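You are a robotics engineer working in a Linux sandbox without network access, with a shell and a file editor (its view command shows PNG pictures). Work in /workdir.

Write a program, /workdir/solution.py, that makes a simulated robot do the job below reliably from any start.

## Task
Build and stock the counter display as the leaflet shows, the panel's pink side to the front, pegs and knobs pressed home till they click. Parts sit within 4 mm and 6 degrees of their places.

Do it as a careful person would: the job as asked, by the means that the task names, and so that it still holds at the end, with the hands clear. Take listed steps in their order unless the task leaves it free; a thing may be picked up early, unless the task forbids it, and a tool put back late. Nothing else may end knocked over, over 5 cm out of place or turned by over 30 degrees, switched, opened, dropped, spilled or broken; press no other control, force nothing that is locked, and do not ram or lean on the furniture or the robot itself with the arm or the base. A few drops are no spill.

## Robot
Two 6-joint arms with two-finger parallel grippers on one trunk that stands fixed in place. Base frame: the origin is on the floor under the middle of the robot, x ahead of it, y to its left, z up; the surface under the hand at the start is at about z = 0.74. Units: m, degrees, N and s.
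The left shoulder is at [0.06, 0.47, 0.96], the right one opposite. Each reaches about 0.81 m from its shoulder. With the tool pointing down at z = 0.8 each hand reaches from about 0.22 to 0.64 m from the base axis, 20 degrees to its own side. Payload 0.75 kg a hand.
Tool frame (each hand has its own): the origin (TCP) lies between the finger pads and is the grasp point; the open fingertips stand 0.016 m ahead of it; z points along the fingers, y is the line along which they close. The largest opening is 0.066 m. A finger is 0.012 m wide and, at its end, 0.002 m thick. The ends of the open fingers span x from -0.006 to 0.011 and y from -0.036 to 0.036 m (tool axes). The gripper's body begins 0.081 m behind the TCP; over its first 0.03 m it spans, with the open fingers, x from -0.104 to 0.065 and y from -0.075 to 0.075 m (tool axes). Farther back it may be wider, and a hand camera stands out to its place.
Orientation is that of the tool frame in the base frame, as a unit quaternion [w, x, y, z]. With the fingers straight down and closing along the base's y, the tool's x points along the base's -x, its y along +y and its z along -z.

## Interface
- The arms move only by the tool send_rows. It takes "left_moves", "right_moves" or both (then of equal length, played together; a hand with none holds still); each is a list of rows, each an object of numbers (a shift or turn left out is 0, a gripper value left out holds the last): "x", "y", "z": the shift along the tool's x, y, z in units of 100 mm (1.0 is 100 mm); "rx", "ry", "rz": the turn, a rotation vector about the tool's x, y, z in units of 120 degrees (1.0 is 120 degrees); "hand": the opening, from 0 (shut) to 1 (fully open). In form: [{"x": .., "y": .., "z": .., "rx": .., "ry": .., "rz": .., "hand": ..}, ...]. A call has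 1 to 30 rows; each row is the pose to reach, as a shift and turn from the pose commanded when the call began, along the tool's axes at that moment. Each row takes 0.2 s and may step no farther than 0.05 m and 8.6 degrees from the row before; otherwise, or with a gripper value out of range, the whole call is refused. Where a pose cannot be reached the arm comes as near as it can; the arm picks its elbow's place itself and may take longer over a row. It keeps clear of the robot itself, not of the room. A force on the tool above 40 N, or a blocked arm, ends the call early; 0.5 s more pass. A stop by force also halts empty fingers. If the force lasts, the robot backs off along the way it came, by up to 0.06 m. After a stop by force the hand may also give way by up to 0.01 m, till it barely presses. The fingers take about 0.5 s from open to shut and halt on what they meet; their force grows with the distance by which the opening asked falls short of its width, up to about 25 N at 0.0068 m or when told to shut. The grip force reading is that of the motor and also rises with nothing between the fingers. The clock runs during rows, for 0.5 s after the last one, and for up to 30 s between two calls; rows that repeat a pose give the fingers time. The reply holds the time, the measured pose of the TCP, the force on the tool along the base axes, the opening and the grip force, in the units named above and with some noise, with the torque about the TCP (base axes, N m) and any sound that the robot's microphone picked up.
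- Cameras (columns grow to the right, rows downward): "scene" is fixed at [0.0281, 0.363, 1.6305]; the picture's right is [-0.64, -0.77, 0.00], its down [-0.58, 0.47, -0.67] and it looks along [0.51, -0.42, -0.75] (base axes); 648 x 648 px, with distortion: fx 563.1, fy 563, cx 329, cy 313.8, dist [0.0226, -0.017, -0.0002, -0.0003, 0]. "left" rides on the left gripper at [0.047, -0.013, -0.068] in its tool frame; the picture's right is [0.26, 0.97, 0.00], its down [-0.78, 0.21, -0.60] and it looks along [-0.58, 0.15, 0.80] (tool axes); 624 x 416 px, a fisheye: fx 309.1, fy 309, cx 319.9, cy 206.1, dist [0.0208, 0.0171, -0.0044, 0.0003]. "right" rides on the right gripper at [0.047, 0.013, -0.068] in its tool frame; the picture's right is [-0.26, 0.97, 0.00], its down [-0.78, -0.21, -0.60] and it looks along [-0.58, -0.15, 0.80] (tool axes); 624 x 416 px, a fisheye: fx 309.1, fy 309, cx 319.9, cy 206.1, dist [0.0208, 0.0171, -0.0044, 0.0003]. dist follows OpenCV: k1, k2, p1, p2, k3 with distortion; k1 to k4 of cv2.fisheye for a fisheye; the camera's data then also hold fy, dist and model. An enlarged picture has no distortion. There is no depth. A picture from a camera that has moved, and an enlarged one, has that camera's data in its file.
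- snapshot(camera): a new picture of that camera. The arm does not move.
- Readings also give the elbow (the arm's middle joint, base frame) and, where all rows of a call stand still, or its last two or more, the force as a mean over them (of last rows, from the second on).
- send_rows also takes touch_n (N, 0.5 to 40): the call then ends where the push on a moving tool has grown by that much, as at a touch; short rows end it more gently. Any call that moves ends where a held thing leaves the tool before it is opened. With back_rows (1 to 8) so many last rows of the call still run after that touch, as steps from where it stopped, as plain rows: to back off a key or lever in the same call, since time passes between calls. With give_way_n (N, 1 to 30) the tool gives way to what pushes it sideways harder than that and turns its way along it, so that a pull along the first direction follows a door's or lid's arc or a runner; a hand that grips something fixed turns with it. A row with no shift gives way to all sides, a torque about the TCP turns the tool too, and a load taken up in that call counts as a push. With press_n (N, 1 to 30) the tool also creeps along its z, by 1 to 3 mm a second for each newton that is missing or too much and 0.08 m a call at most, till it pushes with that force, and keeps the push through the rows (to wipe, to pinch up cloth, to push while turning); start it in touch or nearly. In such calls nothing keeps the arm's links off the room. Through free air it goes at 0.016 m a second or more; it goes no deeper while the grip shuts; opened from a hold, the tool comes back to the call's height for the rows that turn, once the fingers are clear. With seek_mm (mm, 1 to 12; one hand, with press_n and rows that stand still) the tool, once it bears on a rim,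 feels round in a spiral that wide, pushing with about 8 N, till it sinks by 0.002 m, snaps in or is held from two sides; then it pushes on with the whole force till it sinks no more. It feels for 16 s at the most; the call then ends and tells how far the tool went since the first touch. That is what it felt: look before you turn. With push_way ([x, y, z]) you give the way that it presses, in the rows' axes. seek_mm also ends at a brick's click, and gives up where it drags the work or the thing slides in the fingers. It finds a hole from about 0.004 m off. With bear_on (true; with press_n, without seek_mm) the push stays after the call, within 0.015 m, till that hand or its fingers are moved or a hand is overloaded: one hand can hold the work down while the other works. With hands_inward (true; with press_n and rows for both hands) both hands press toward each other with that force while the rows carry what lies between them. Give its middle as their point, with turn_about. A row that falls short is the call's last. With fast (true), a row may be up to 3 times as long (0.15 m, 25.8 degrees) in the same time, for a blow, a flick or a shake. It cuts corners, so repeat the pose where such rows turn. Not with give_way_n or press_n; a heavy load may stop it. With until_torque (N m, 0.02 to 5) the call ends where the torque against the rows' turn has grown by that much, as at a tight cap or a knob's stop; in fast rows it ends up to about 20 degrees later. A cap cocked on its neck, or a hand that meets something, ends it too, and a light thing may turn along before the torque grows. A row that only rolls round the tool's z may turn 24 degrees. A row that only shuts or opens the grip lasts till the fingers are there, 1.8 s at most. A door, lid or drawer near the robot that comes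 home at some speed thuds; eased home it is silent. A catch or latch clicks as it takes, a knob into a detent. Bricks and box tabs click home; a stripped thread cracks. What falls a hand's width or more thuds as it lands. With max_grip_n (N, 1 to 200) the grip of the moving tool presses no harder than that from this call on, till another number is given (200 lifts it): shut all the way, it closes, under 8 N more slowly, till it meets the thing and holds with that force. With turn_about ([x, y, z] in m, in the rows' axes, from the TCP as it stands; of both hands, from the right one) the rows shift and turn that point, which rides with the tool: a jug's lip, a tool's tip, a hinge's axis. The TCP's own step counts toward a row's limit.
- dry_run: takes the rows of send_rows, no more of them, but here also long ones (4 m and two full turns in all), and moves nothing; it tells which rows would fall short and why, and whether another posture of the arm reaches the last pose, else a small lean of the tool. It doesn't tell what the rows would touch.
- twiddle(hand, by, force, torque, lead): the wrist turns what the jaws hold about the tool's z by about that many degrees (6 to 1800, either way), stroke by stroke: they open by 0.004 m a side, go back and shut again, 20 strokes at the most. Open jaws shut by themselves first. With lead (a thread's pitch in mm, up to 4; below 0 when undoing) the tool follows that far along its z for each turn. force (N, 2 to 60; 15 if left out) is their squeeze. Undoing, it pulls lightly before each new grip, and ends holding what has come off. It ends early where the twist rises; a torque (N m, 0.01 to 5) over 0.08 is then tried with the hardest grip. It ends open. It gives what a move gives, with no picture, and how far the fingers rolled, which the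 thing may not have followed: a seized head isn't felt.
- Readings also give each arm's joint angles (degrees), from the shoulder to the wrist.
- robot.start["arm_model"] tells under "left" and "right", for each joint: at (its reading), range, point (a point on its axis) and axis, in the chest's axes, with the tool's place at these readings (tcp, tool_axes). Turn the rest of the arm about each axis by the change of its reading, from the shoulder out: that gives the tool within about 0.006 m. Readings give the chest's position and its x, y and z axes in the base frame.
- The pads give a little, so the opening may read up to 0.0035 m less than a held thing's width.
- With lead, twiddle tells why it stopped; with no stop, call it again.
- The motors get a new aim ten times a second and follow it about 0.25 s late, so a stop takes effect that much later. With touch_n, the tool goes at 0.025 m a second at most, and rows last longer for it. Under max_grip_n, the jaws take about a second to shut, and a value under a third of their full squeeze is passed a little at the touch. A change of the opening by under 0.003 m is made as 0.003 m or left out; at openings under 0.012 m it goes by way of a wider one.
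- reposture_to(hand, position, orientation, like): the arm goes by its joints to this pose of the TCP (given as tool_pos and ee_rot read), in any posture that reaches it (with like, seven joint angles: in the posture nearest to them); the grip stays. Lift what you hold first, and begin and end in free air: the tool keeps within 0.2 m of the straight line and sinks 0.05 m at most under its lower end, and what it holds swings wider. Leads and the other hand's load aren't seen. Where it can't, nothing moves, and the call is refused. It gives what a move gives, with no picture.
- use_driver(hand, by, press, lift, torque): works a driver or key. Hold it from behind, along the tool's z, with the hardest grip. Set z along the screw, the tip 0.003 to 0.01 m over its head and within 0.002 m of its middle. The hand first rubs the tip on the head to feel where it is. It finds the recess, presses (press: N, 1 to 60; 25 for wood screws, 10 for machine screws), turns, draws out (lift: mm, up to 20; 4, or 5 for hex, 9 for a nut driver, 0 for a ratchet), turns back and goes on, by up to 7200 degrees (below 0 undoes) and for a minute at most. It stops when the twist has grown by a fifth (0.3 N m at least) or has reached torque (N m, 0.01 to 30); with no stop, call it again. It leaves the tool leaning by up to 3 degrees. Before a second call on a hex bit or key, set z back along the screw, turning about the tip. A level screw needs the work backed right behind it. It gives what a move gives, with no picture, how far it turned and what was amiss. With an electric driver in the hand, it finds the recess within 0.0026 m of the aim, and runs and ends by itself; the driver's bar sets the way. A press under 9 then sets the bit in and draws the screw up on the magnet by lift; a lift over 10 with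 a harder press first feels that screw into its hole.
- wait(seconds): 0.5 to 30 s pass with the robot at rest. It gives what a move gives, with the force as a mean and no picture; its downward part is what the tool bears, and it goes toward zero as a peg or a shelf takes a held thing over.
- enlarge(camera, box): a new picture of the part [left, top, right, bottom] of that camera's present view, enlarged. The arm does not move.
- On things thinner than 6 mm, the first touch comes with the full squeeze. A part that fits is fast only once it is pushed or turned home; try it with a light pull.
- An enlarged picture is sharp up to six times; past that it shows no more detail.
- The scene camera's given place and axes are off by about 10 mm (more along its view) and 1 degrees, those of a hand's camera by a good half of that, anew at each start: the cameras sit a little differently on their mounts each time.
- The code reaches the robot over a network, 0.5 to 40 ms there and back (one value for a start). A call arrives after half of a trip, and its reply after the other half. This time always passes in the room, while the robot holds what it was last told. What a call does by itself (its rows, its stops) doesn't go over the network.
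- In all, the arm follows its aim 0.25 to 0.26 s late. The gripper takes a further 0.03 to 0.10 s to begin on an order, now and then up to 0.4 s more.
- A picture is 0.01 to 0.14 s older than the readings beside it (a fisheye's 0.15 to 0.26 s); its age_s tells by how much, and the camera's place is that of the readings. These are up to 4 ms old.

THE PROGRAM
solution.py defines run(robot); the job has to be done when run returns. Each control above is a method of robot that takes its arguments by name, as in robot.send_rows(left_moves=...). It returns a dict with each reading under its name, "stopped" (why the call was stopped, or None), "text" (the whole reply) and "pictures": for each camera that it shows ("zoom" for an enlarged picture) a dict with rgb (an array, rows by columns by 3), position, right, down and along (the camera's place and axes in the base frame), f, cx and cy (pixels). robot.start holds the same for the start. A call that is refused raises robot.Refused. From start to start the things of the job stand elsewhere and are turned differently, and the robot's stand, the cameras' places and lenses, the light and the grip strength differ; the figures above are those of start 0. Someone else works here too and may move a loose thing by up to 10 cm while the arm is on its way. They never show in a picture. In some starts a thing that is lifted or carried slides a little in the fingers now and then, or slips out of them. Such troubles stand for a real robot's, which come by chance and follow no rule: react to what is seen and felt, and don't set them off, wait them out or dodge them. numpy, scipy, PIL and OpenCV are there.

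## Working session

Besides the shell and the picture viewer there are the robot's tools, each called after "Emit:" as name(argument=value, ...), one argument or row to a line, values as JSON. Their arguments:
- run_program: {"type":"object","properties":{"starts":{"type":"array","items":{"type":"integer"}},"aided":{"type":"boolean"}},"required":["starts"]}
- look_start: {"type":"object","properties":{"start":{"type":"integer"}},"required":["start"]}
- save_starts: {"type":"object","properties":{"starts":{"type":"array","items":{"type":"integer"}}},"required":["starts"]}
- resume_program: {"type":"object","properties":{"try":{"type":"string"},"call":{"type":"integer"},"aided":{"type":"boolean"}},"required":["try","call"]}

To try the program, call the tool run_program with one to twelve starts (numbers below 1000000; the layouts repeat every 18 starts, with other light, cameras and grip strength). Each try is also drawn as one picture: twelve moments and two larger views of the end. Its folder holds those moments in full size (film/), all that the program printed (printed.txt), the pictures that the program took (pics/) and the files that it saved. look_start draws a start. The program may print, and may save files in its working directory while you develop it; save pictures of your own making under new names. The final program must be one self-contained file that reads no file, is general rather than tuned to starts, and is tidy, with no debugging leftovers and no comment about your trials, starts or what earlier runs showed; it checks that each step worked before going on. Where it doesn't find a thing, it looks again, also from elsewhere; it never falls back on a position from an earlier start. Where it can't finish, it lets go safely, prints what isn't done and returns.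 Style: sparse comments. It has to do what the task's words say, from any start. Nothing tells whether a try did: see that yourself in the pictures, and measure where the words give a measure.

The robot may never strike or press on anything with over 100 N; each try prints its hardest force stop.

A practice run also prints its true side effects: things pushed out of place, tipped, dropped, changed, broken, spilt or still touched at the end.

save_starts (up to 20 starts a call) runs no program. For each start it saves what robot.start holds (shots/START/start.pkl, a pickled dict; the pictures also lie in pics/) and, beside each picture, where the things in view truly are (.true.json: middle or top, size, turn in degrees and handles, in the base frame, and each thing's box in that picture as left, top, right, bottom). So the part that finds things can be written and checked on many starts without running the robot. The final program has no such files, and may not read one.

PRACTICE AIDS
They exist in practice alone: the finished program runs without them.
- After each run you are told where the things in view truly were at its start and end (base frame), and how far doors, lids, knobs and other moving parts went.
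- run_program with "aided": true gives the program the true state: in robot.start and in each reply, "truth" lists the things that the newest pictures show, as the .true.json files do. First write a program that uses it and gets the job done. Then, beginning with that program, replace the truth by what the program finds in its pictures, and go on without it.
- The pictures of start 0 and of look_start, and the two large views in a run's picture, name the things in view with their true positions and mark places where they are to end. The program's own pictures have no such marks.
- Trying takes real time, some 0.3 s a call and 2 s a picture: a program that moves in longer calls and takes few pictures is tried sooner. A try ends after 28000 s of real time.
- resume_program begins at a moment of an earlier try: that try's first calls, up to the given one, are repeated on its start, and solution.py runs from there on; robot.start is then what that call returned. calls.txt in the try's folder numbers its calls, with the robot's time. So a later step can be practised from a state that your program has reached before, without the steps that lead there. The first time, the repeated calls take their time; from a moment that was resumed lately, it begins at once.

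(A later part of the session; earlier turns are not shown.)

```bash
cd /workdir; wc -l src/*.py dev/*.py; cat solution.py; cat src/01_math.py src/02_parts.py
```

```text
   274 src/01_math.py
   114 src/02_parts.py
   216 src/03_vision.py
    91 src/04_belief.py
   157 src/05_arm.py
   243 src/06_motion.py
   201 src/07_looking.py
   208 src/08_finding.py
   159 src/09_handling.py
   198 src/10_base.py
   192 src/11_mating.py
   104 src/12_build.py
    11 dev/an0.py
    31 dev/an1.py
    11 dev/an2.py
    30 dev/an3.py
    13 dev/an4.py
    38 dev/c1.py
     9 dev/d1.py
    18 dev/d2.py
    17 dev/d3.py
    21 dev/d4.py
    16 dev/d5.py
    21 dev/d6.py
    17 dev/d7.py
    17 dev/d8.py
    25 dev/d9.py
    27 dev/dry.py
     9 dev/e1.py
    11 dev/ed.py
    38 dev/f1.py
    45 dev/f2.py
    30 dev/f3.py
    15 dev/h1.py
    14 dev/h2.py
    83 dev/harness.py
   123 dev/k0.py
    12 dev/kn.py
    79 dev/lib.py
    22 dev/log.py
    60 dev/m0.py
    31 dev/m1.py
    18 dev/m2.py
    10 dev/m3.py
    15 dev/m4.py
    17 dev/off.py
    30 dev/p1.py
    13 dev/r1.py
     5 dev/r2.py
     3 dev/r3.py
    17 dev/r4.py
     4 dev/r5.py
    39 dev/s1.py
     7 dev/t1.py
    31 dev/t2.py
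     9 dev/t3.py
  3269 total
import sys; sys.path.insert(0,'/workdir/dev')
from harness import *
def run(robot):
    job=begin(robot,Builder,'030_start3/post2');w=job
    steps(job,[('panel',w.slide_sheet,w.panel,0,132)])
"""Builds and stocks the counter display with two arms, guided by its own pictures."""
import copy
import functools
import itertools

import cv2
import numpy as np
from scipy.spatial import ConvexHull
from scipy.spatial.distance import cdist
from scipy.spatial.transform import Rotation

MM = 1e-3
DEG = np.pi / 180
X, Y, Z = np.eye(3)
TABLE = 0.74
RNG = np.random.default_rng(0)


class Trouble(Exception):
    """A step that did not work."""


# ---------------------------------------------------------------- geometry

def unit(v):
    v = np.asarray(v, float)
    return v / np.maximum(np.linalg.norm(v, axis=-1, keepdims=True), 1e-12)


def norm(v):
    return np.linalg.norm(v, axis=-1)


def rot(vector):
    return Rotation.from_rotvec(vector).as_matrix()


def rotvec(matrix):
    return Rotation.from_matrix(matrix).as_rotvec()


def pose(position=(0, 0, 0), rotation=np.eye(3)):
    m = np.zeros(np.broadcast_shapes(np.shape(position)[:-1], np.shape(rotation)[:-2]) + (4, 4))
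    m[..., :3, :3], m[..., :3, 3], m[..., 3, 3] = rotation, position, 1
    return m


def turn(vector):
    return pose(rotation=rot(vector))


def spin(axis, angles):
    """Rotation matrices about one of the coordinate axes."""
    i, j = (axis + 1) % 3, (axis + 2) % 3
    m = np.zeros(np.shape(angles) + (3, 3))
    m[..., axis, axis] = 1
    m[..., i, i] = m[..., j, j] = np.cos(angles)
    m[..., j, i], m[..., i, j] = np.sin(angles), -np.sin(angles)
    return m


def inv(m):
    back = np.swapaxes(m[..., :3, :3], -1, -2)
    return pose(-(back @ m[..., :3, 3:])[..., 0], back)


def apply(m, points):
    if np.ndim(points) == 1:
        return m[..., :3, :3] @ np.asarray(points) + m[..., :3, 3]
    return np.asarray(points) @ np.swapaxes(m[..., :3, :3], -1, -2) + m[..., None, :3, 3]


def nudge(twist):
    return pose(twist[:3], rot(twist[3:]))


def offset(a, b):
    """The shift and turn, in a's axes, that lead from pose a to pose b."""
    d = inv(a) @ b
    return np.r_[d[:3, 3], rotvec(d[:3, :3])]


def shifted(m, shift):
    return pose(shift) @ m


def adjoint(m):
    """Carries a twist from the frame m to the frame in which m is given."""
    r = m[:3, :3]
    return np.block([[r, np.cross(m[:3, 3], r.T).T], [np.zeros((3, 3)), r]])


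def frame(position, z, y):
    z = unit(z)
    y = unit(y - z * (y * z).sum(-1, keepdims=True))
    return pose(position, np.stack(np.broadcast_arrays(np.cross(y, z), y, z), -1))


def between(a, b, shares):
    """Poses on the straight way from a to b."""
    shares = np.asarray(shares, float)[:, None]
    return pose(a[:3, 3] + shares * (b - a)[:3, 3], a[:3, :3] @ rot(shares * offset(a, b)[3:]))


def alignment(a, b):
    """The smallest rotation that takes direction a to direction b."""
    return rot(unit(np.cross(a, b) + 1e-9 * np.cross(a, (0.3, 0.5, 0.8))) * angle_between(a, b))


def grid(*axes):
    return np.stack(np.meshgrid(*axes, indexing="ij"), -1).reshape(-1, len(axes))


def variances(shift, twist):
    """A covariance from spreads in mm and degrees."""
    return np.diag(np.r_[np.ones(3) * shift * MM, np.ones(3) * twist * DEG] ** 2)


def heading(angle):
    return np.stack([np.cos(angle), np.sin(angle), np.zeros(np.shape(angle))], -1)


def bearing(v):
    return np.arctan2(v[..., 1], v[..., 0])


def wrap(angle):
    return (angle + np.pi) % (2 * np.pi) - np.pi


def angle_between(a, b):
    return np.arccos(np.clip((unit(a) * unit(b)).sum(-1), -1, 1))


def aim(position, azimuth, tilt, roll=0.0):
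    """A tool pose that points down, leaned by tilt towards azimuth and rolled about itself."""
    return pose(position, spin(2, azimuth) @ spin(1, np.pi - tilt) @ spin(2, roll))


# ---------------------------------------------------------------- shapes

class Solid:
    """A convex piece, kept as half spaces."""

    def __init__(self, corners):
        self.corners = np.asarray(corners, float)
        planes = ConvexHull(self.corners).equations
        self.planes = planes[np.unique(planes.round(6), axis=0, return_index=True)[1]]
        self.centre = (self.corners.min(0) + self.corners.max(0)) / 2
        self.radius = norm(self.corners - self.centre).max()

    def distance(self, points):
        return (points @ self.planes[:, :3].T + self.planes[:, 3]).max(-1)

    def blocks(self, points, eye):
        """Whether the piece lies between each point and the eye."""
        way = eye - points
        along = np.clip(((self.centre - points) * way).sum(1) / (way * way).sum(1), 0, 1)
        near = norm(points + along[:, None] * way - self.centre) < self.radius
        height = points[near] @ self.planes[:, :3].T + self.planes[:, 3]
        slope = way[near] @ self.planes[:, :3].T
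        t = -height / np.where(abs(slope) < 1e-12, 1e-12, slope)
        enter = np.where(slope <= -1e-12, t, 0).max(1, initial=0)
        leave = np.where(slope > -1e-12, t, 1).min(1, initial=1)
        near[near] = enter < leave
        return near


class Shape:
    """A part's solids, and the edges and round outlines by which a picture shows it. Sizes in mm."""

    def __init__(self, colour, spacing=1.0, roughness=0.12):
        self.colour, self.spacing, self.roughness = colour, spacing * MM, roughness * MM
        self.solids, self.rods, self.creases = [], [], []
        self.marks = np.zeros((0, 4, 3))  # point, tangent and the normals of the two faces
        self.groups = np.zeros(0, int)

    def _add(self, marks):
        self.marks = np.concatenate([self.marks, marks])
        self.groups = np.r_[self.groups, np.full(len(marks), self.groups.max(initial=-1) + 1)]
        return self

    def edge(self, a, b, first, second):
        a, b = np.array(a) * MM, np.array(b) * MM
        n = max(2, int(norm(b - a) / self.spacing))
        return self._add(np.array([[a + (b - a) * (i + 0.5) / n, unit(b - a), unit(first), unit(second)]
                                   for i in range(n)]))

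    def block(self, corners, edges=True):
        solid = Solid(np.array(corners) * MM)
        self.solids.append(solid)
        on = abs(solid.corners @ solid.planes[:, :3].T + solid.planes[:, 3]) < 1e-7
        for i, j in itertools.combinations(range(len(solid.planes)), 2):
            ends = solid.corners[on[:, i] & on[:, j]] / MM
            if edges and len(ends) == 2:
                self.edge(*ends, solid.planes[i, :3], solid.planes[j, :3])
        return self

    def box(self, xs, ys, zs, edges=True):
        return self.block(list(itertools.product(xs, ys, zs)), edges)

    def arcs(self, radius, z, first, second):
        """Marks on a circle round the z axis; the faces' normals are given by their radial and axial parts."""
        spokes = ring_of(Z, max(16, int(2 * np.pi * radius * MM / self.spacing)))
        marks = [(radius * spokes + z * Z) * MM, np.cross(Z, spokes)] + [unit(a * spokes + b * Z) for a, b in (first, second)]
        return np.array_split(np.stack(marks, 1), 4)

    def hole(self, centre, face, radius, chamfer=0.0):
        """The rim of a round hole in a face."""
        turned = alignment(Z, face)
        for marks in self.arcs(radius, 0, (-chamfer, 1), (-1, 0)):
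            self._add(marks @ turned.T + np.outer((1, 0, 0, 0), centre) * MM)
        return self

    def lathe(self, *profile, sharp=()):
        """A convex piece turned round the z axis, from (radius, z) points that rise. Only the sharp ones of
        them show as edges where they aren't on the outline."""
        profile = np.array(profile, float)
        self.solids.append(Solid([(r * s + z * Z) * MM for r, z in profile for s in ring_of(Z, 12)]))
        self.rods += [np.r_[a, b] * MM for a, b in zip(profile, profile[1:])]
        normals = [(0, -1), *np.diff(profile, axis=0)[:, ::-1] * [1, -1], (0, 1)]
        for k, (radius, z) in enumerate(profile):
            for marks in self.arcs(radius, z, normals[k], normals[k + 1]) if radius else ():
                self._add(marks) if k in sharp else self.creases.append(marks)
        return self

    def distance(self, points):
        return np.min([s.distance(points) for s in self.solids], axis=0)

    def radius(self):
        return max(solid.radius for solid in self.solids)

    def beads(self):
        """Small spheres (x, y, z, radius) that stand in for the shape while it is carried."""
        beads = []
        for solid in self.solids:
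            on = abs(solid.corners @ solid.planes[:, :3].T + solid.planes[:, 3]) < 1e-7
            for i, j in itertools.combinations(range(len(on)), 2):
                a, b = solid.corners[[i, j]]
                if (on[i] & on[j]).sum() > 1:
                    beads += [np.r_[c, 0] for c in np.linspace(a, b, int(norm(b - a) / 0.012) + 2)]
        beads = np.array(beads)
        return beads[np.unique((beads / 0.004).round(), axis=0, return_index=True)[1]]

    def joined(self):
        """Drops the edges that lie in a joint between two pieces; holes are added after this."""
        point, _, first, second = self.marks.transpose(1, 0, 2)
        keep = (self.distance(point + 2e-4 * (first - 0.3 * second)) > 0) & \
               (self.distance(point + 2e-4 * (second - 0.3 * first)) > 0)
        self.marks, self.groups = self.marks[keep], self.groups[keep]
        return self

    def outline(self, eye):
        """Edge marks and their groups as seen from eye, round outlines included."""
        extra = [marks[((marks[:, 2:] * (eye - marks[:, :1])).sum(-1) > 0).sum(1) == 1] for marks in self.creases]
        for r0, z0, r1, z1 in self.rods:
            taper = (r0 - r1) / (z1 - z0)
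            cosine = (r0 - (eye[2] - z0) * taper) / max(norm(eye[:2]), 1e-9)
            for side in (-1, 1) if abs(cosine) < 0.95 else ():
                spoke = heading(bearing(eye) + side * np.arccos(cosine))
                a, b = r0 * spoke + z0 * Z, r1 * spoke + z1 * Z
                n = max(2, int(norm(b - a) / self.spacing))
                normal, lean = unit(spoke + taper * Z), 1e-3 * unit(eye - a)
                extra.append(np.array([[a + (b - a) * (i + 0.5) / n, unit(b - a), normal + lean, normal - lean]
                                       for i in range(n)]))
        groups = [np.full(len(marks), 1000 + k) for k, marks in enumerate(extra)]
        return np.concatenate([self.marks] + extra), np.concatenate([self.groups] + groups)


def ring_of(axis, n):
    a = unit(np.cross(axis, X if abs(axis[0]) < 0.8 else Y))
    angles = (np.arange(n) * 2 * np.pi / n)[:, None]
    return a * np.cos(angles) + np.cross(axis, a) * np.sin(angles)


# ---------------------------------------------------------------- the parts (mm)

BASE_HEIGHT, SOCKET_U, SOCKET_V = 34.0, 142.0, 48.0
WELLS, WELL_V, WELL_DEPTH = (-75.0, 0.0, 75.0), -40.0, 12.0
POST_HEIGHT, TENON_X, TENON_LENGTH = 185.0, 4.0, 26.0
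PANEL_HEIGHT, HEADER_HEIGHT = 132.0, 50.0
HOLES, HOLE_DROP = (-96.0, -32.0, 32.0, 96.0), 16.5
CARD_HOLE = 14.5
KNOB_FLAT = 12.5


def ball(radius, z, angle):
    return [(round(radius * np.sin(a), 3), z - radius * np.cos(a)) for a in np.arange(0, angle + 1, 18) * DEG]


def base_shape():
    """x runs along the base, y to its rear; the origin is the middle of its top."""
    shape = Shape("white", 2.0).box((-165, 165), (-75, 75), (-BASE_HEIGHT, 0))
    for u in (-SOCKET_U, SOCKET_U):
        for a, b in ((X, Y), (Y, -X), (-X, -Y), (-Y, X)):
            middle = np.array([u, SOCKET_V, 0]) + 8.2 * a
            shape.edge(middle - 8.0 * b, middle + 8.0 * b, Z, -a)
    for u in WELLS:
        shape.hole((u, WELL_V, 0), Z, 22.2)
    return shape


def post_shape():
    """x is the way the groove opens; the origin is the foot of the dowel."""
    foot = -POST_HEIGHT
    shape = Shape("wood", 1.5).box((-8, 8), (-11, 11), (foot, 0))
    for s in (-1, 1):
        shape.block([(x, s * y, z) for x in (8, 15.9) for y, z in ((11, 0), (4.6, 0), (3, -3.7), (3, foot), (11, foot))])
    shape.block([(TENON_X + a * half, b * half, foot - drop) for a, b in grid((-1, 1), (-1, 1))
                 for half, drop in ((8, 0), (8, TENON_LENGTH - 3), (6.5, TENON_LENGTH))])
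    return shape.joined().lathe((2.8, 0), (2.8, 8), (1.55, 10), sharp=(2,))


def panel_shape():
    """x runs along the panel, y to its rear; the origin is the middle of its top edge."""
    shape = Shape("pink", 1.5).box((-136.5, 136.5), (-2.5, 2.5), (-PANEL_HEIGHT, 0))
    for u in HOLES:
        shape.hole((u, -2.5, -HOLE_DROP), -Y, 3.3)
    return shape


def header_shape():
    return Shape("white", 2.0).box((-136.5, 136.5), (-2.5, 2.5), (-HEADER_HEIGHT, 0))


def peg_shape():
    """z runs towards the stub; the origin is the face of the collar that meets the panel."""
    shape = Shape("steel", 0.7).lathe((9.5, -3), (9.5, 0), sharp=(0, 1)).lathe((4.75, -43), (4.75, -3))
    return shape.lathe((3.8, 0), (3.8, 4.5)).lathe(*ball(5.8, -46.5, 126))


def card_shape(colour):
    """y runs to the card's back; the origin is the middle of its hole."""
    shape = Shape(colour, 1.0).box((-24, 24), (-1, 1), (CARD_HOLE - 82, CARD_HOLE))
    shape.box((-28, 28), (-5, 5), (CARD_HOLE - 72, CARD_HOLE - 42), edges=False).joined()
    return shape.hole((0, -1, 0), -Y, 7.5).hole((0, 1, 0), Y, 7.5)


def knob_shape():
    """Nearly a ball; the origin is its middle, and the hole opens towards -z."""
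    return Shape("pink", 1.5, 0.8).lathe(*ball(13.2, 0, 180))


def tub_shape(colour):
    """The origin is the middle of the lid's top."""
    shape = Shape(colour, 1.0).lathe((21, -9), (21, 0), sharp=(0, 1))
    shape.solids.append(Solid([(z * Z + 20 * s) * MM for z in (-42, -9) for s in ring_of(Z, 12)]))
    return shape


def rack_shape(half_length, half_width, height):
    """A block that is screwed down by a tab at each end."""
    shape = Shape("wood").box((-half_length, half_length), (-half_width, half_width), (0, height), False)
    return shape.box((-half_length - 24, half_length + 24), (-11, 11), (0, 6), False)


def fingers_shape(width):
    """The fingers' outline as the hand's own camera sees it, in the tool frame."""
    shape = Shape("finger", 0.8)
    corners = np.array([(13.5, 12.0, -8), (8.7, 1.5, 16), (8.7, 0, 16), (-1.1, -0.15, 15.65), (-11.8, 2.8, -14)])
    front, back, inner, outer = (1, 0, 0.35), (-1, 0, 0.33), (0, -1, -0.08), (0, 1, 0.3)
    for side in (-1, 1):
        flip = np.array([1, side, 1])
        line = (corners + Y * width / MM / 2) * flip
        for i, (first, second) in enumerate(((front, outer), (front, Z), (inner, Z), (inner, back))):
            shape.edge(line[i], line[i + 1], flip * first, flip * second)
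    return shape


def finger_beads():
    """Spheres that fill one finger, whose tip's inner face lies at y = 0."""
    beads = []
    for z in (15, 12, 8.5, 4, -1.5, -8, -16, -26, -38, -50, -64):
        left, right = np.interp(z, (-64, -52, -14, 16), (-22, -29, -11.8, -1.1)), np.interp(z, (-64, -52, -35, 16), (22, 33, 21, 8.7))
        inner, outer = 0.094 * (16 - z), np.interp(z, (-64, -40, -8, 16), (28, 24, 12, 1.5))
        radius = (outer - inner) / 2
        count = int((right - left) / max(1.6 * radius, 3.5)) + 1
        beads += [(x, inner + radius, z, radius) for x in np.linspace(left + radius, right - radius, count)]
    return np.array(beads) * MM


def palm_beads(side):
    """Spheres that fill the gripper's body, both cameras and the wrist."""
    beads = [(x, y, -84, 15) for x in (-8, 5) for y in np.linspace(-64, 64, 9)]
    beads += [(x, 0, -110, 27) for x in (-18, 0)] + [(-52, 0, -122, 17), (26, 0, -94, 14)]
    beads += [(x, y, z, 15) for x, z in ((-72, -123), (-78, -108), (-93, -115), (-94, -105)) for y in (-10, 10)]
    beads += [(55, -15 * side, -77, 13), (38, -10 * side, -84, 9), (0, 0, -150, 40), (0, 0, -195, 36)]
    return np.array(beads) * MM
```

```bash
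cd /workdir; cat src/11_mating.py src/12_build.py
```

```text
# ---------------------------------------------------------------- putting one part into another

class Fit:
    """How a part goes home, in mm: its pose there and the way in, both in the first host's frame; the travel
    from the first touch to home, and how much of it shows that the part has entered; the part's leading points."""

    def __init__(self, part, hosts, seat, way, depth, bite, *points):
        self.part, self.hosts, self.way = part, hosts, way
        self.seat = pose(seat[:3, 3] * MM, seat[:3, :3])
        self.depth, self.bite, self.points = depth * MM, bite * MM, np.array(points) * MM

    def frame(self):
        return self.hosts[0].pose

    @property
    def forward(self):
        return self.frame()[:3, :3] @ self.way

    @property
    def home(self):
        return self.frame() @ self.seat

    def place(self, gap):
        """The part's pose in the room, `gap` short of the first touch."""
        return shifted(self.home, -(self.depth + gap) * self.forward)

    def tool(self, gap):
        return self.place(gap) @ inv(self.part.local)

    def mouths(self):
        return apply(self.place(0), self.points)

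    def gaps(self):
        return (self.mouths() - apply(self.part.pose, self.points)) @ self.forward

    def aside(self):
        return apply(self.part.pose, self.points) - self.mouths() + np.outer(self.gaps(), self.forward)

    def short(self):
        """How far the part still is from home."""
        return self.gaps().max() + self.depth


class Grooves(Fit):
    """A fit between two posts, in the axes of the base, from the middle between the posts' tops."""

    def frame(self):
        first, second, base = (host.pose for host in self.hosts)
        along = second[:3, 3] - first[:3, 3]
        return frame((first + second)[:3, 3] / 2, base[:3, 2], np.cross(base[:3, 2], along))


class Fitter(Dragger):
    """Guides a held part home under the eyes of both hands."""

    def holder(self, part):
        return next((arm for arm in self.arms if arm.load is part), None)

    def shake(self, arm, shift, twist):
        """Allows for the load having moved in the fingers."""
        self.check_hold(arm)
        arm.load.loosen(variances(np.array([1, 0.3, 1]) * shift, np.array([0.6, 1, 0.4]) * twist), arm.tool.pose @ pose(TIP))

    def spot(self, shot, body, doubts, about=None):
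        """Fits a body to a shot, with more doubt each time that it isn't there."""
        before = self.belief.save()
        for doubt in doubts:
            body.loosen(doubt, about)
            found = self.study(shot, body, 0.55)
            if found is None or found[0] >= 0.55:
                return found is not None
            self.belief.restore(before)
        return False

    def find_in_hand(self, arm, shots):
        """Measures how the load sits in the fingers, in which it may have slid or swung."""
        part, tool, before = arm.load, arm.tool.pose, self.belief.save()
        down = -Z + tool[2, 1] * tool[:3, 1]
        best = (0.0, before)
        for slid, shift, twist in [(0, 1.5, 2), (0, 4, 10)] + [(slid, 5, 6) for slid in np.arange(0.01, 0.06, 0.01)]:
            part.local = inv(tool) @ shifted(part.pose, slid * down)
            if part.shape.distance(apply(inv(part.local), TIP[None] - 0.008 * Z))[0] < 0.012:
                self.shake(arm, shift, twist)
                good, share = self.review(part, shots, 0.45)
                if share > 0.5 and good * share > 1.04 * best[0]:
                    best = (good * share, self.belief.save())
            self.belief.restore(before)
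        self.belief.restore(best[1])
        return best[0] > 0

    def regard(self, arm, fit):
        """Finds the hosts and the load again in whole pictures. Returns whether the load was seen."""
        shot = self.shoot(self.other(arm).camera)
        if not self.spot(shot, self.base, (level(3, 1), level(20, 6))):
            raise Lost(self.base)
        for host in fit.hosts:
            host is self.base or self.study(shot, host)
        seen = self.find_in_hand(arm, [shot, self.shoot(arm.camera)])
        self.report(fit, "regarded")
        return seen

    def present(self, arm, fit, gap, rate, near=0.12, far=0.22):
        """Holds the load before its place, and brings the other hand's camera to where it sees both."""
        other = self.other(arm)
        self.best_target(arm, fit.home[None], -(fit.depth + gap) * fit.forward)
        self.make_way(arm, fit.tool(gap))
        self.travel(arm, fit.tool(gap))
        self.check_hold(arm)
        arm.way_out = fit.tool(gap)
        ahead = arm.solve(np.array([fit.tool(0), fit.tool(-fit.depth), backed(fit.tool(-fit.depth), STAND_OFF)]))[0]
        points = np.vstack([fit.mouths(), apply(fit.part.pose, fit.points)])
        for _ in range(2):
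            self.travel(other, self.vantage(other, points, rate, near, far, ahead=ahead))
            if self.regard(arm, fit):
                return
            rate = functools.partial(lambda old, ways: old(ways) + RNG.normal(size=len(ways)), rate)
        raise Trouble(f"the {fit.part.name} is not to be seen in the hand")

    def compare(self, arm, fit, radius=0.03, both=False):
        """Measures the load against its hosts in enlarged pictures of its leading points."""
        cameras = [self.other(arm).camera] + [arm.camera] * both
        for camera, point in itertools.product(cameras, fit.points):
            gap = np.clip(fit.gaps().mean(), 0, 0.04)
            shot = self.shoot(camera, apply(fit.place(gap / 2), point), radius + gap / 2)
            seen = [self.study(shot, body, 0.45) for body in (*fit.hosts, fit.part)]
            if camera is cameras[0] and any(found and found[0] < 0.3 for found in seen):
                if not self.regard(arm, fit):
                    raise Trouble(f"the {fit.part.name} is not to be seen in the hand")
                break
        self.report(fit, "seen")

    def report(self, fit, words):
        print("  >", words, fit.part.name, "aside", fmt(fit.aside() / MM), "gaps", fmt(fit.gaps() / MM), "sd", fmt(np.sqrt(np.diag(fit.part.doubt(fit.hosts[0], fit.points[0]))) / MM, 2), "tilt", fmt(offset(fit.place(0), fit.part.pose)[3:] / DEG))

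    def enter(self, arm, fit, tolerance, both):
        """Leads the load into the mouth of its place, and tries again where it lands on the rim."""
        for attempt in range(10):
            if fit.gaps().min() < 0.008:
                self.line(arm, shifted(arm.tool.pose, (fit.gaps().min() - 0.012) * fit.forward), 0.008)
            elif fit.gaps().min() > 0.016:
                self.line(arm, fit.tool(0.013), 0.008)
            self.ease(arm, fit.tool(0.006))
            self.shake(arm, 0.2, 0.3)
            self.compare(arm, fit, both=both)
            if norm(fit.aside()).max() > 0.008 or fit.gaps().min() < 0.001:
                continue
            for gap in (0.0035, 0.002, 0.003, 0.002):
                self.ease(arm, fit.tool(gap))
                self.report(fit, "eased")
                if norm(fit.aside()).max() < tolerance:
                    break
            self.ease(arm, fit.tool(-min(fit.bite + 0.003, fit.depth)), 0.0015, learn=0)
            self.report(fit, "pecked")
            self.shake(arm, 0.7, 0.7)
            self.compare(arm, fit)
            if fit.gaps().max() < -fit.bite and norm(fit.aside()).max() < 0.004:
                return
        raise Trouble(f"the {fit.part.name} does not go in")

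    def drive(self, arm, fit, forces, close=1.0 * MM):
        """Slides an entered load home, and pushes harder each time that it stays short."""
        while fit.short() > 0.03:
            before = fit.short()
            self.line(arm, fit.tool(max(before - 0.045, 0.02) - fit.depth), 0.006)
            self.shake(arm, 0.7, 0.7)
            self.compare(arm, fit, 0.06)
            if fit.short() > before - 0.005:
                break
        for force in forces:
            self.ease(arm, fit.tool(-fit.depth - 0.001), 0.003, force * fit.forward, 0)
            self.report(fit, "pushed")
            self.shake(arm, 0.7, 0.7)
            self.compare(arm, fit, 0.05)
            if fit.short() < close:
                return
        raise Trouble(f"the {fit.part.name} does not go home")

    def leave(self, arm, fit, doubt, opening=None):
        """Lets go of a part at its place, and checks that it stays there."""
        arm.way_out = None
        self.relax(arm)
        self.release(arm, opening=opening)
        shot = self.shoot(self.other(arm).camera)
        seen = [self.study(shot, body) for body in (*fit.hosts, fit.part)][-1]
        miss = offset(fit.home, fit.part.pose)
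        print("  > left", fit.part.name, seen, twist(miss))
        if not seen or seen[0] < 0.5:
            raise Lost(fit.part)
        if norm(miss[:3]) > 0.003 or norm(miss[3:]) > 4 * DEG:
            raise Trouble(f"the {fit.part.name} is not in its place")
        fit.part.put(fit.home, doubt, self.base)

# ---------------------------------------------------------------- building the display

POST_OPENING = 0.038
TRIES = 6


def post_grasps():
    """Grasps from either side of a post, and a bonus for low ones across the plain faces."""
    height, tilt = grid(np.arange(-150, -9, 20), np.arange(-70, 71, 10) * DEG).T
    grasps, bonus = [], []
    for closing, along, lead, toll in ((Y, X, 3, 0), (X, Y, 7, 0.3)):
        ways = np.outer(np.sin(tilt), along) - np.outer(np.cos(tilt), Z)
        points = 3.85 * X + np.outer(height, Z) + np.outer(lead * np.sign(tilt), along)
        grasps.append(pinches(points * MM, closing, ways))
        bonus.append(np.tile(-4 * MM * height - toll, 2))
    return np.concatenate(grasps), np.concatenate(bonus)


def sheet_grasps(depth):
    """Pinches on a sheet's top edge. Where the sheet is too far away, the fingers lean across it and it swings
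    in line with them as it leaves its rack. Gives the grasps before and after that, and their bonus."""
    u, tilt, lean = grid((-20, 0, 20), np.arange(-60, 61, 5) * DEG, np.arange(0, 40, 1.5) * DEG).T
    ways = np.outer(np.sin(tilt), X) - np.outer(np.cos(tilt), Z)
    points = (np.outer(u, X) - depth * Z) * MM
    held = pinches(points, Y, ways)
    sine, cosine = np.sin(lean)[:, None], np.cos(lean)[:, None]
    closings = cosine * Y - sine * ways
    wedge = 0.005 * cosine + (depth * MM / np.cos(tilt)[:, None] + 0.005 * abs(np.tan(tilt))[:, None]) * sine
    taken = pinches(points - 0.0025 * Y + closings * wedge / 2, closings, cosine * ways + sine * Y)
    return taken, held, np.tile(-15 * lean - 0.5 * tilt ** 2 - 0.015 * abs(u), 2)


def from_height(height, toward=np.zeros(3)):
    """Rates the directions to a camera by their rise, and by how they agree with another one."""
    return lambda ways: ways @ toward - 6 * (ways[:, 2] - height) ** 2


class Builder(Fitter):
    """The steps of the leaflet."""

    def stand_post(self, post, side):
        seat = pose((side * (SOCKET_U + TENON_X), SOCKET_V, POST_HEIGHT), spin(2, np.pi * (side > 0)))
        fit = Fit(post, [self.base], seat, -Z, TENON_LENGTH, 3.5, (TENON_X, 0, -POST_HEIGHT - TENON_LENGTH))
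        arm = self.holder(post)
        if not arm:
            arm, grasp, _ = self.choose(post, *post_grasps(), POST_OPENING, 0.07 * Z, fit.home[None], 0.08 * Z)
            self.approach(arm, post, grasp, POST_OPENING, level(2, 4, 0.5, 0.5))
            self.clasp(arm, post, grasp, 0.023)
            self.lift(arm, 0.07 * Z, 0.008)
        self.present(arm, fit, 0.05, from_height(0.5))
        self.enter(arm, fit, 0.8 * MM, True)
        self.drive(arm, fit, (1, 4, 8))
        self.leave(arm, fit, variances(0.2, 0.15))

    def take_sheet(self, sheet, height, fit):
        """Pinches a sheet so that it stands free in the middle of its slot, and draws it straight up."""
        upright = standing(*apply(sheet.pose, -height * MM * Z), bearing(sheet.pose[:3, 0])) @ pose(height * MM * Z)
        taken, held, bonus = sheet_grasps(11)
        opening, up = 0.04, 0.032 * Z - 0.003 * upright[:3, 1]
        arm, grasp, k = self.choose(sheet, inv(sheet.pose) @ between(sheet.pose, upright, [0.5])[0] @ taken, bonus, opening, up,
                                    fit.home[None], (fit.depth + 0.03) * Z, held)
        self.approach(arm, sheet, grasp, opening, level(2, 0.5, 0.3, 0.5))
        self.clasp(arm, sheet, grasp, 0.005, 0.025)
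        self.lift(arm, up, 0.003)
        sheet.local = inv(held[k])
        if not self.find_in_hand(arm, [self.shoot(arm.camera)]):
            self.shake(arm, 3, 5)
        self.report(fit, "taken")
        return arm

    def slide_sheet(self, sheet, bottom, height):
        seat = pose((0, 0, bottom + height - POST_HEIGHT))
        fit = Grooves(sheet, [*self.posts, self.base], seat, -Z, POST_HEIGHT - bottom, 4.5, (-136, 0, -height), (136, 0, -height))
        arm = self.holder(sheet) or self.take_sheet(sheet, height, fit)
        self.present(arm, fit, 0.035, from_height(0.35, -self.base.pose[:3, 1]), 0.2, 0.3)
        self.enter(arm, fit, 1.0 * MM, False)
        self.drive(arm, fit, (1, 3, 6), 2 * MM)
        self.leave(arm, fit, variances(0.4, 0.2), 0.02)

    def recover(self, trouble):
        for arm in self.arms:
            if arm.load and arm.way_out is not None:
                self.line(arm, arm.way_out, 0.006)
            arm.way_out = None
        if isinstance(trouble, Lost):
            self.search(trouble.body)
        elif not self.base_placed(1.3):
            for arm in self.arms:
                self.park(arm)
            self.bring_base()

    def persist(self, step, *parts):
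        """Does a step, and sets things right and tries again where it goes wrong."""
        trouble = None
        for _ in range(TRIES):
            try:
                if trouble:
                    self.recover(trouble)
                return step(*parts)
            except Trouble as new:
                trouble = new
                print(trouble)
        raise trouble
```

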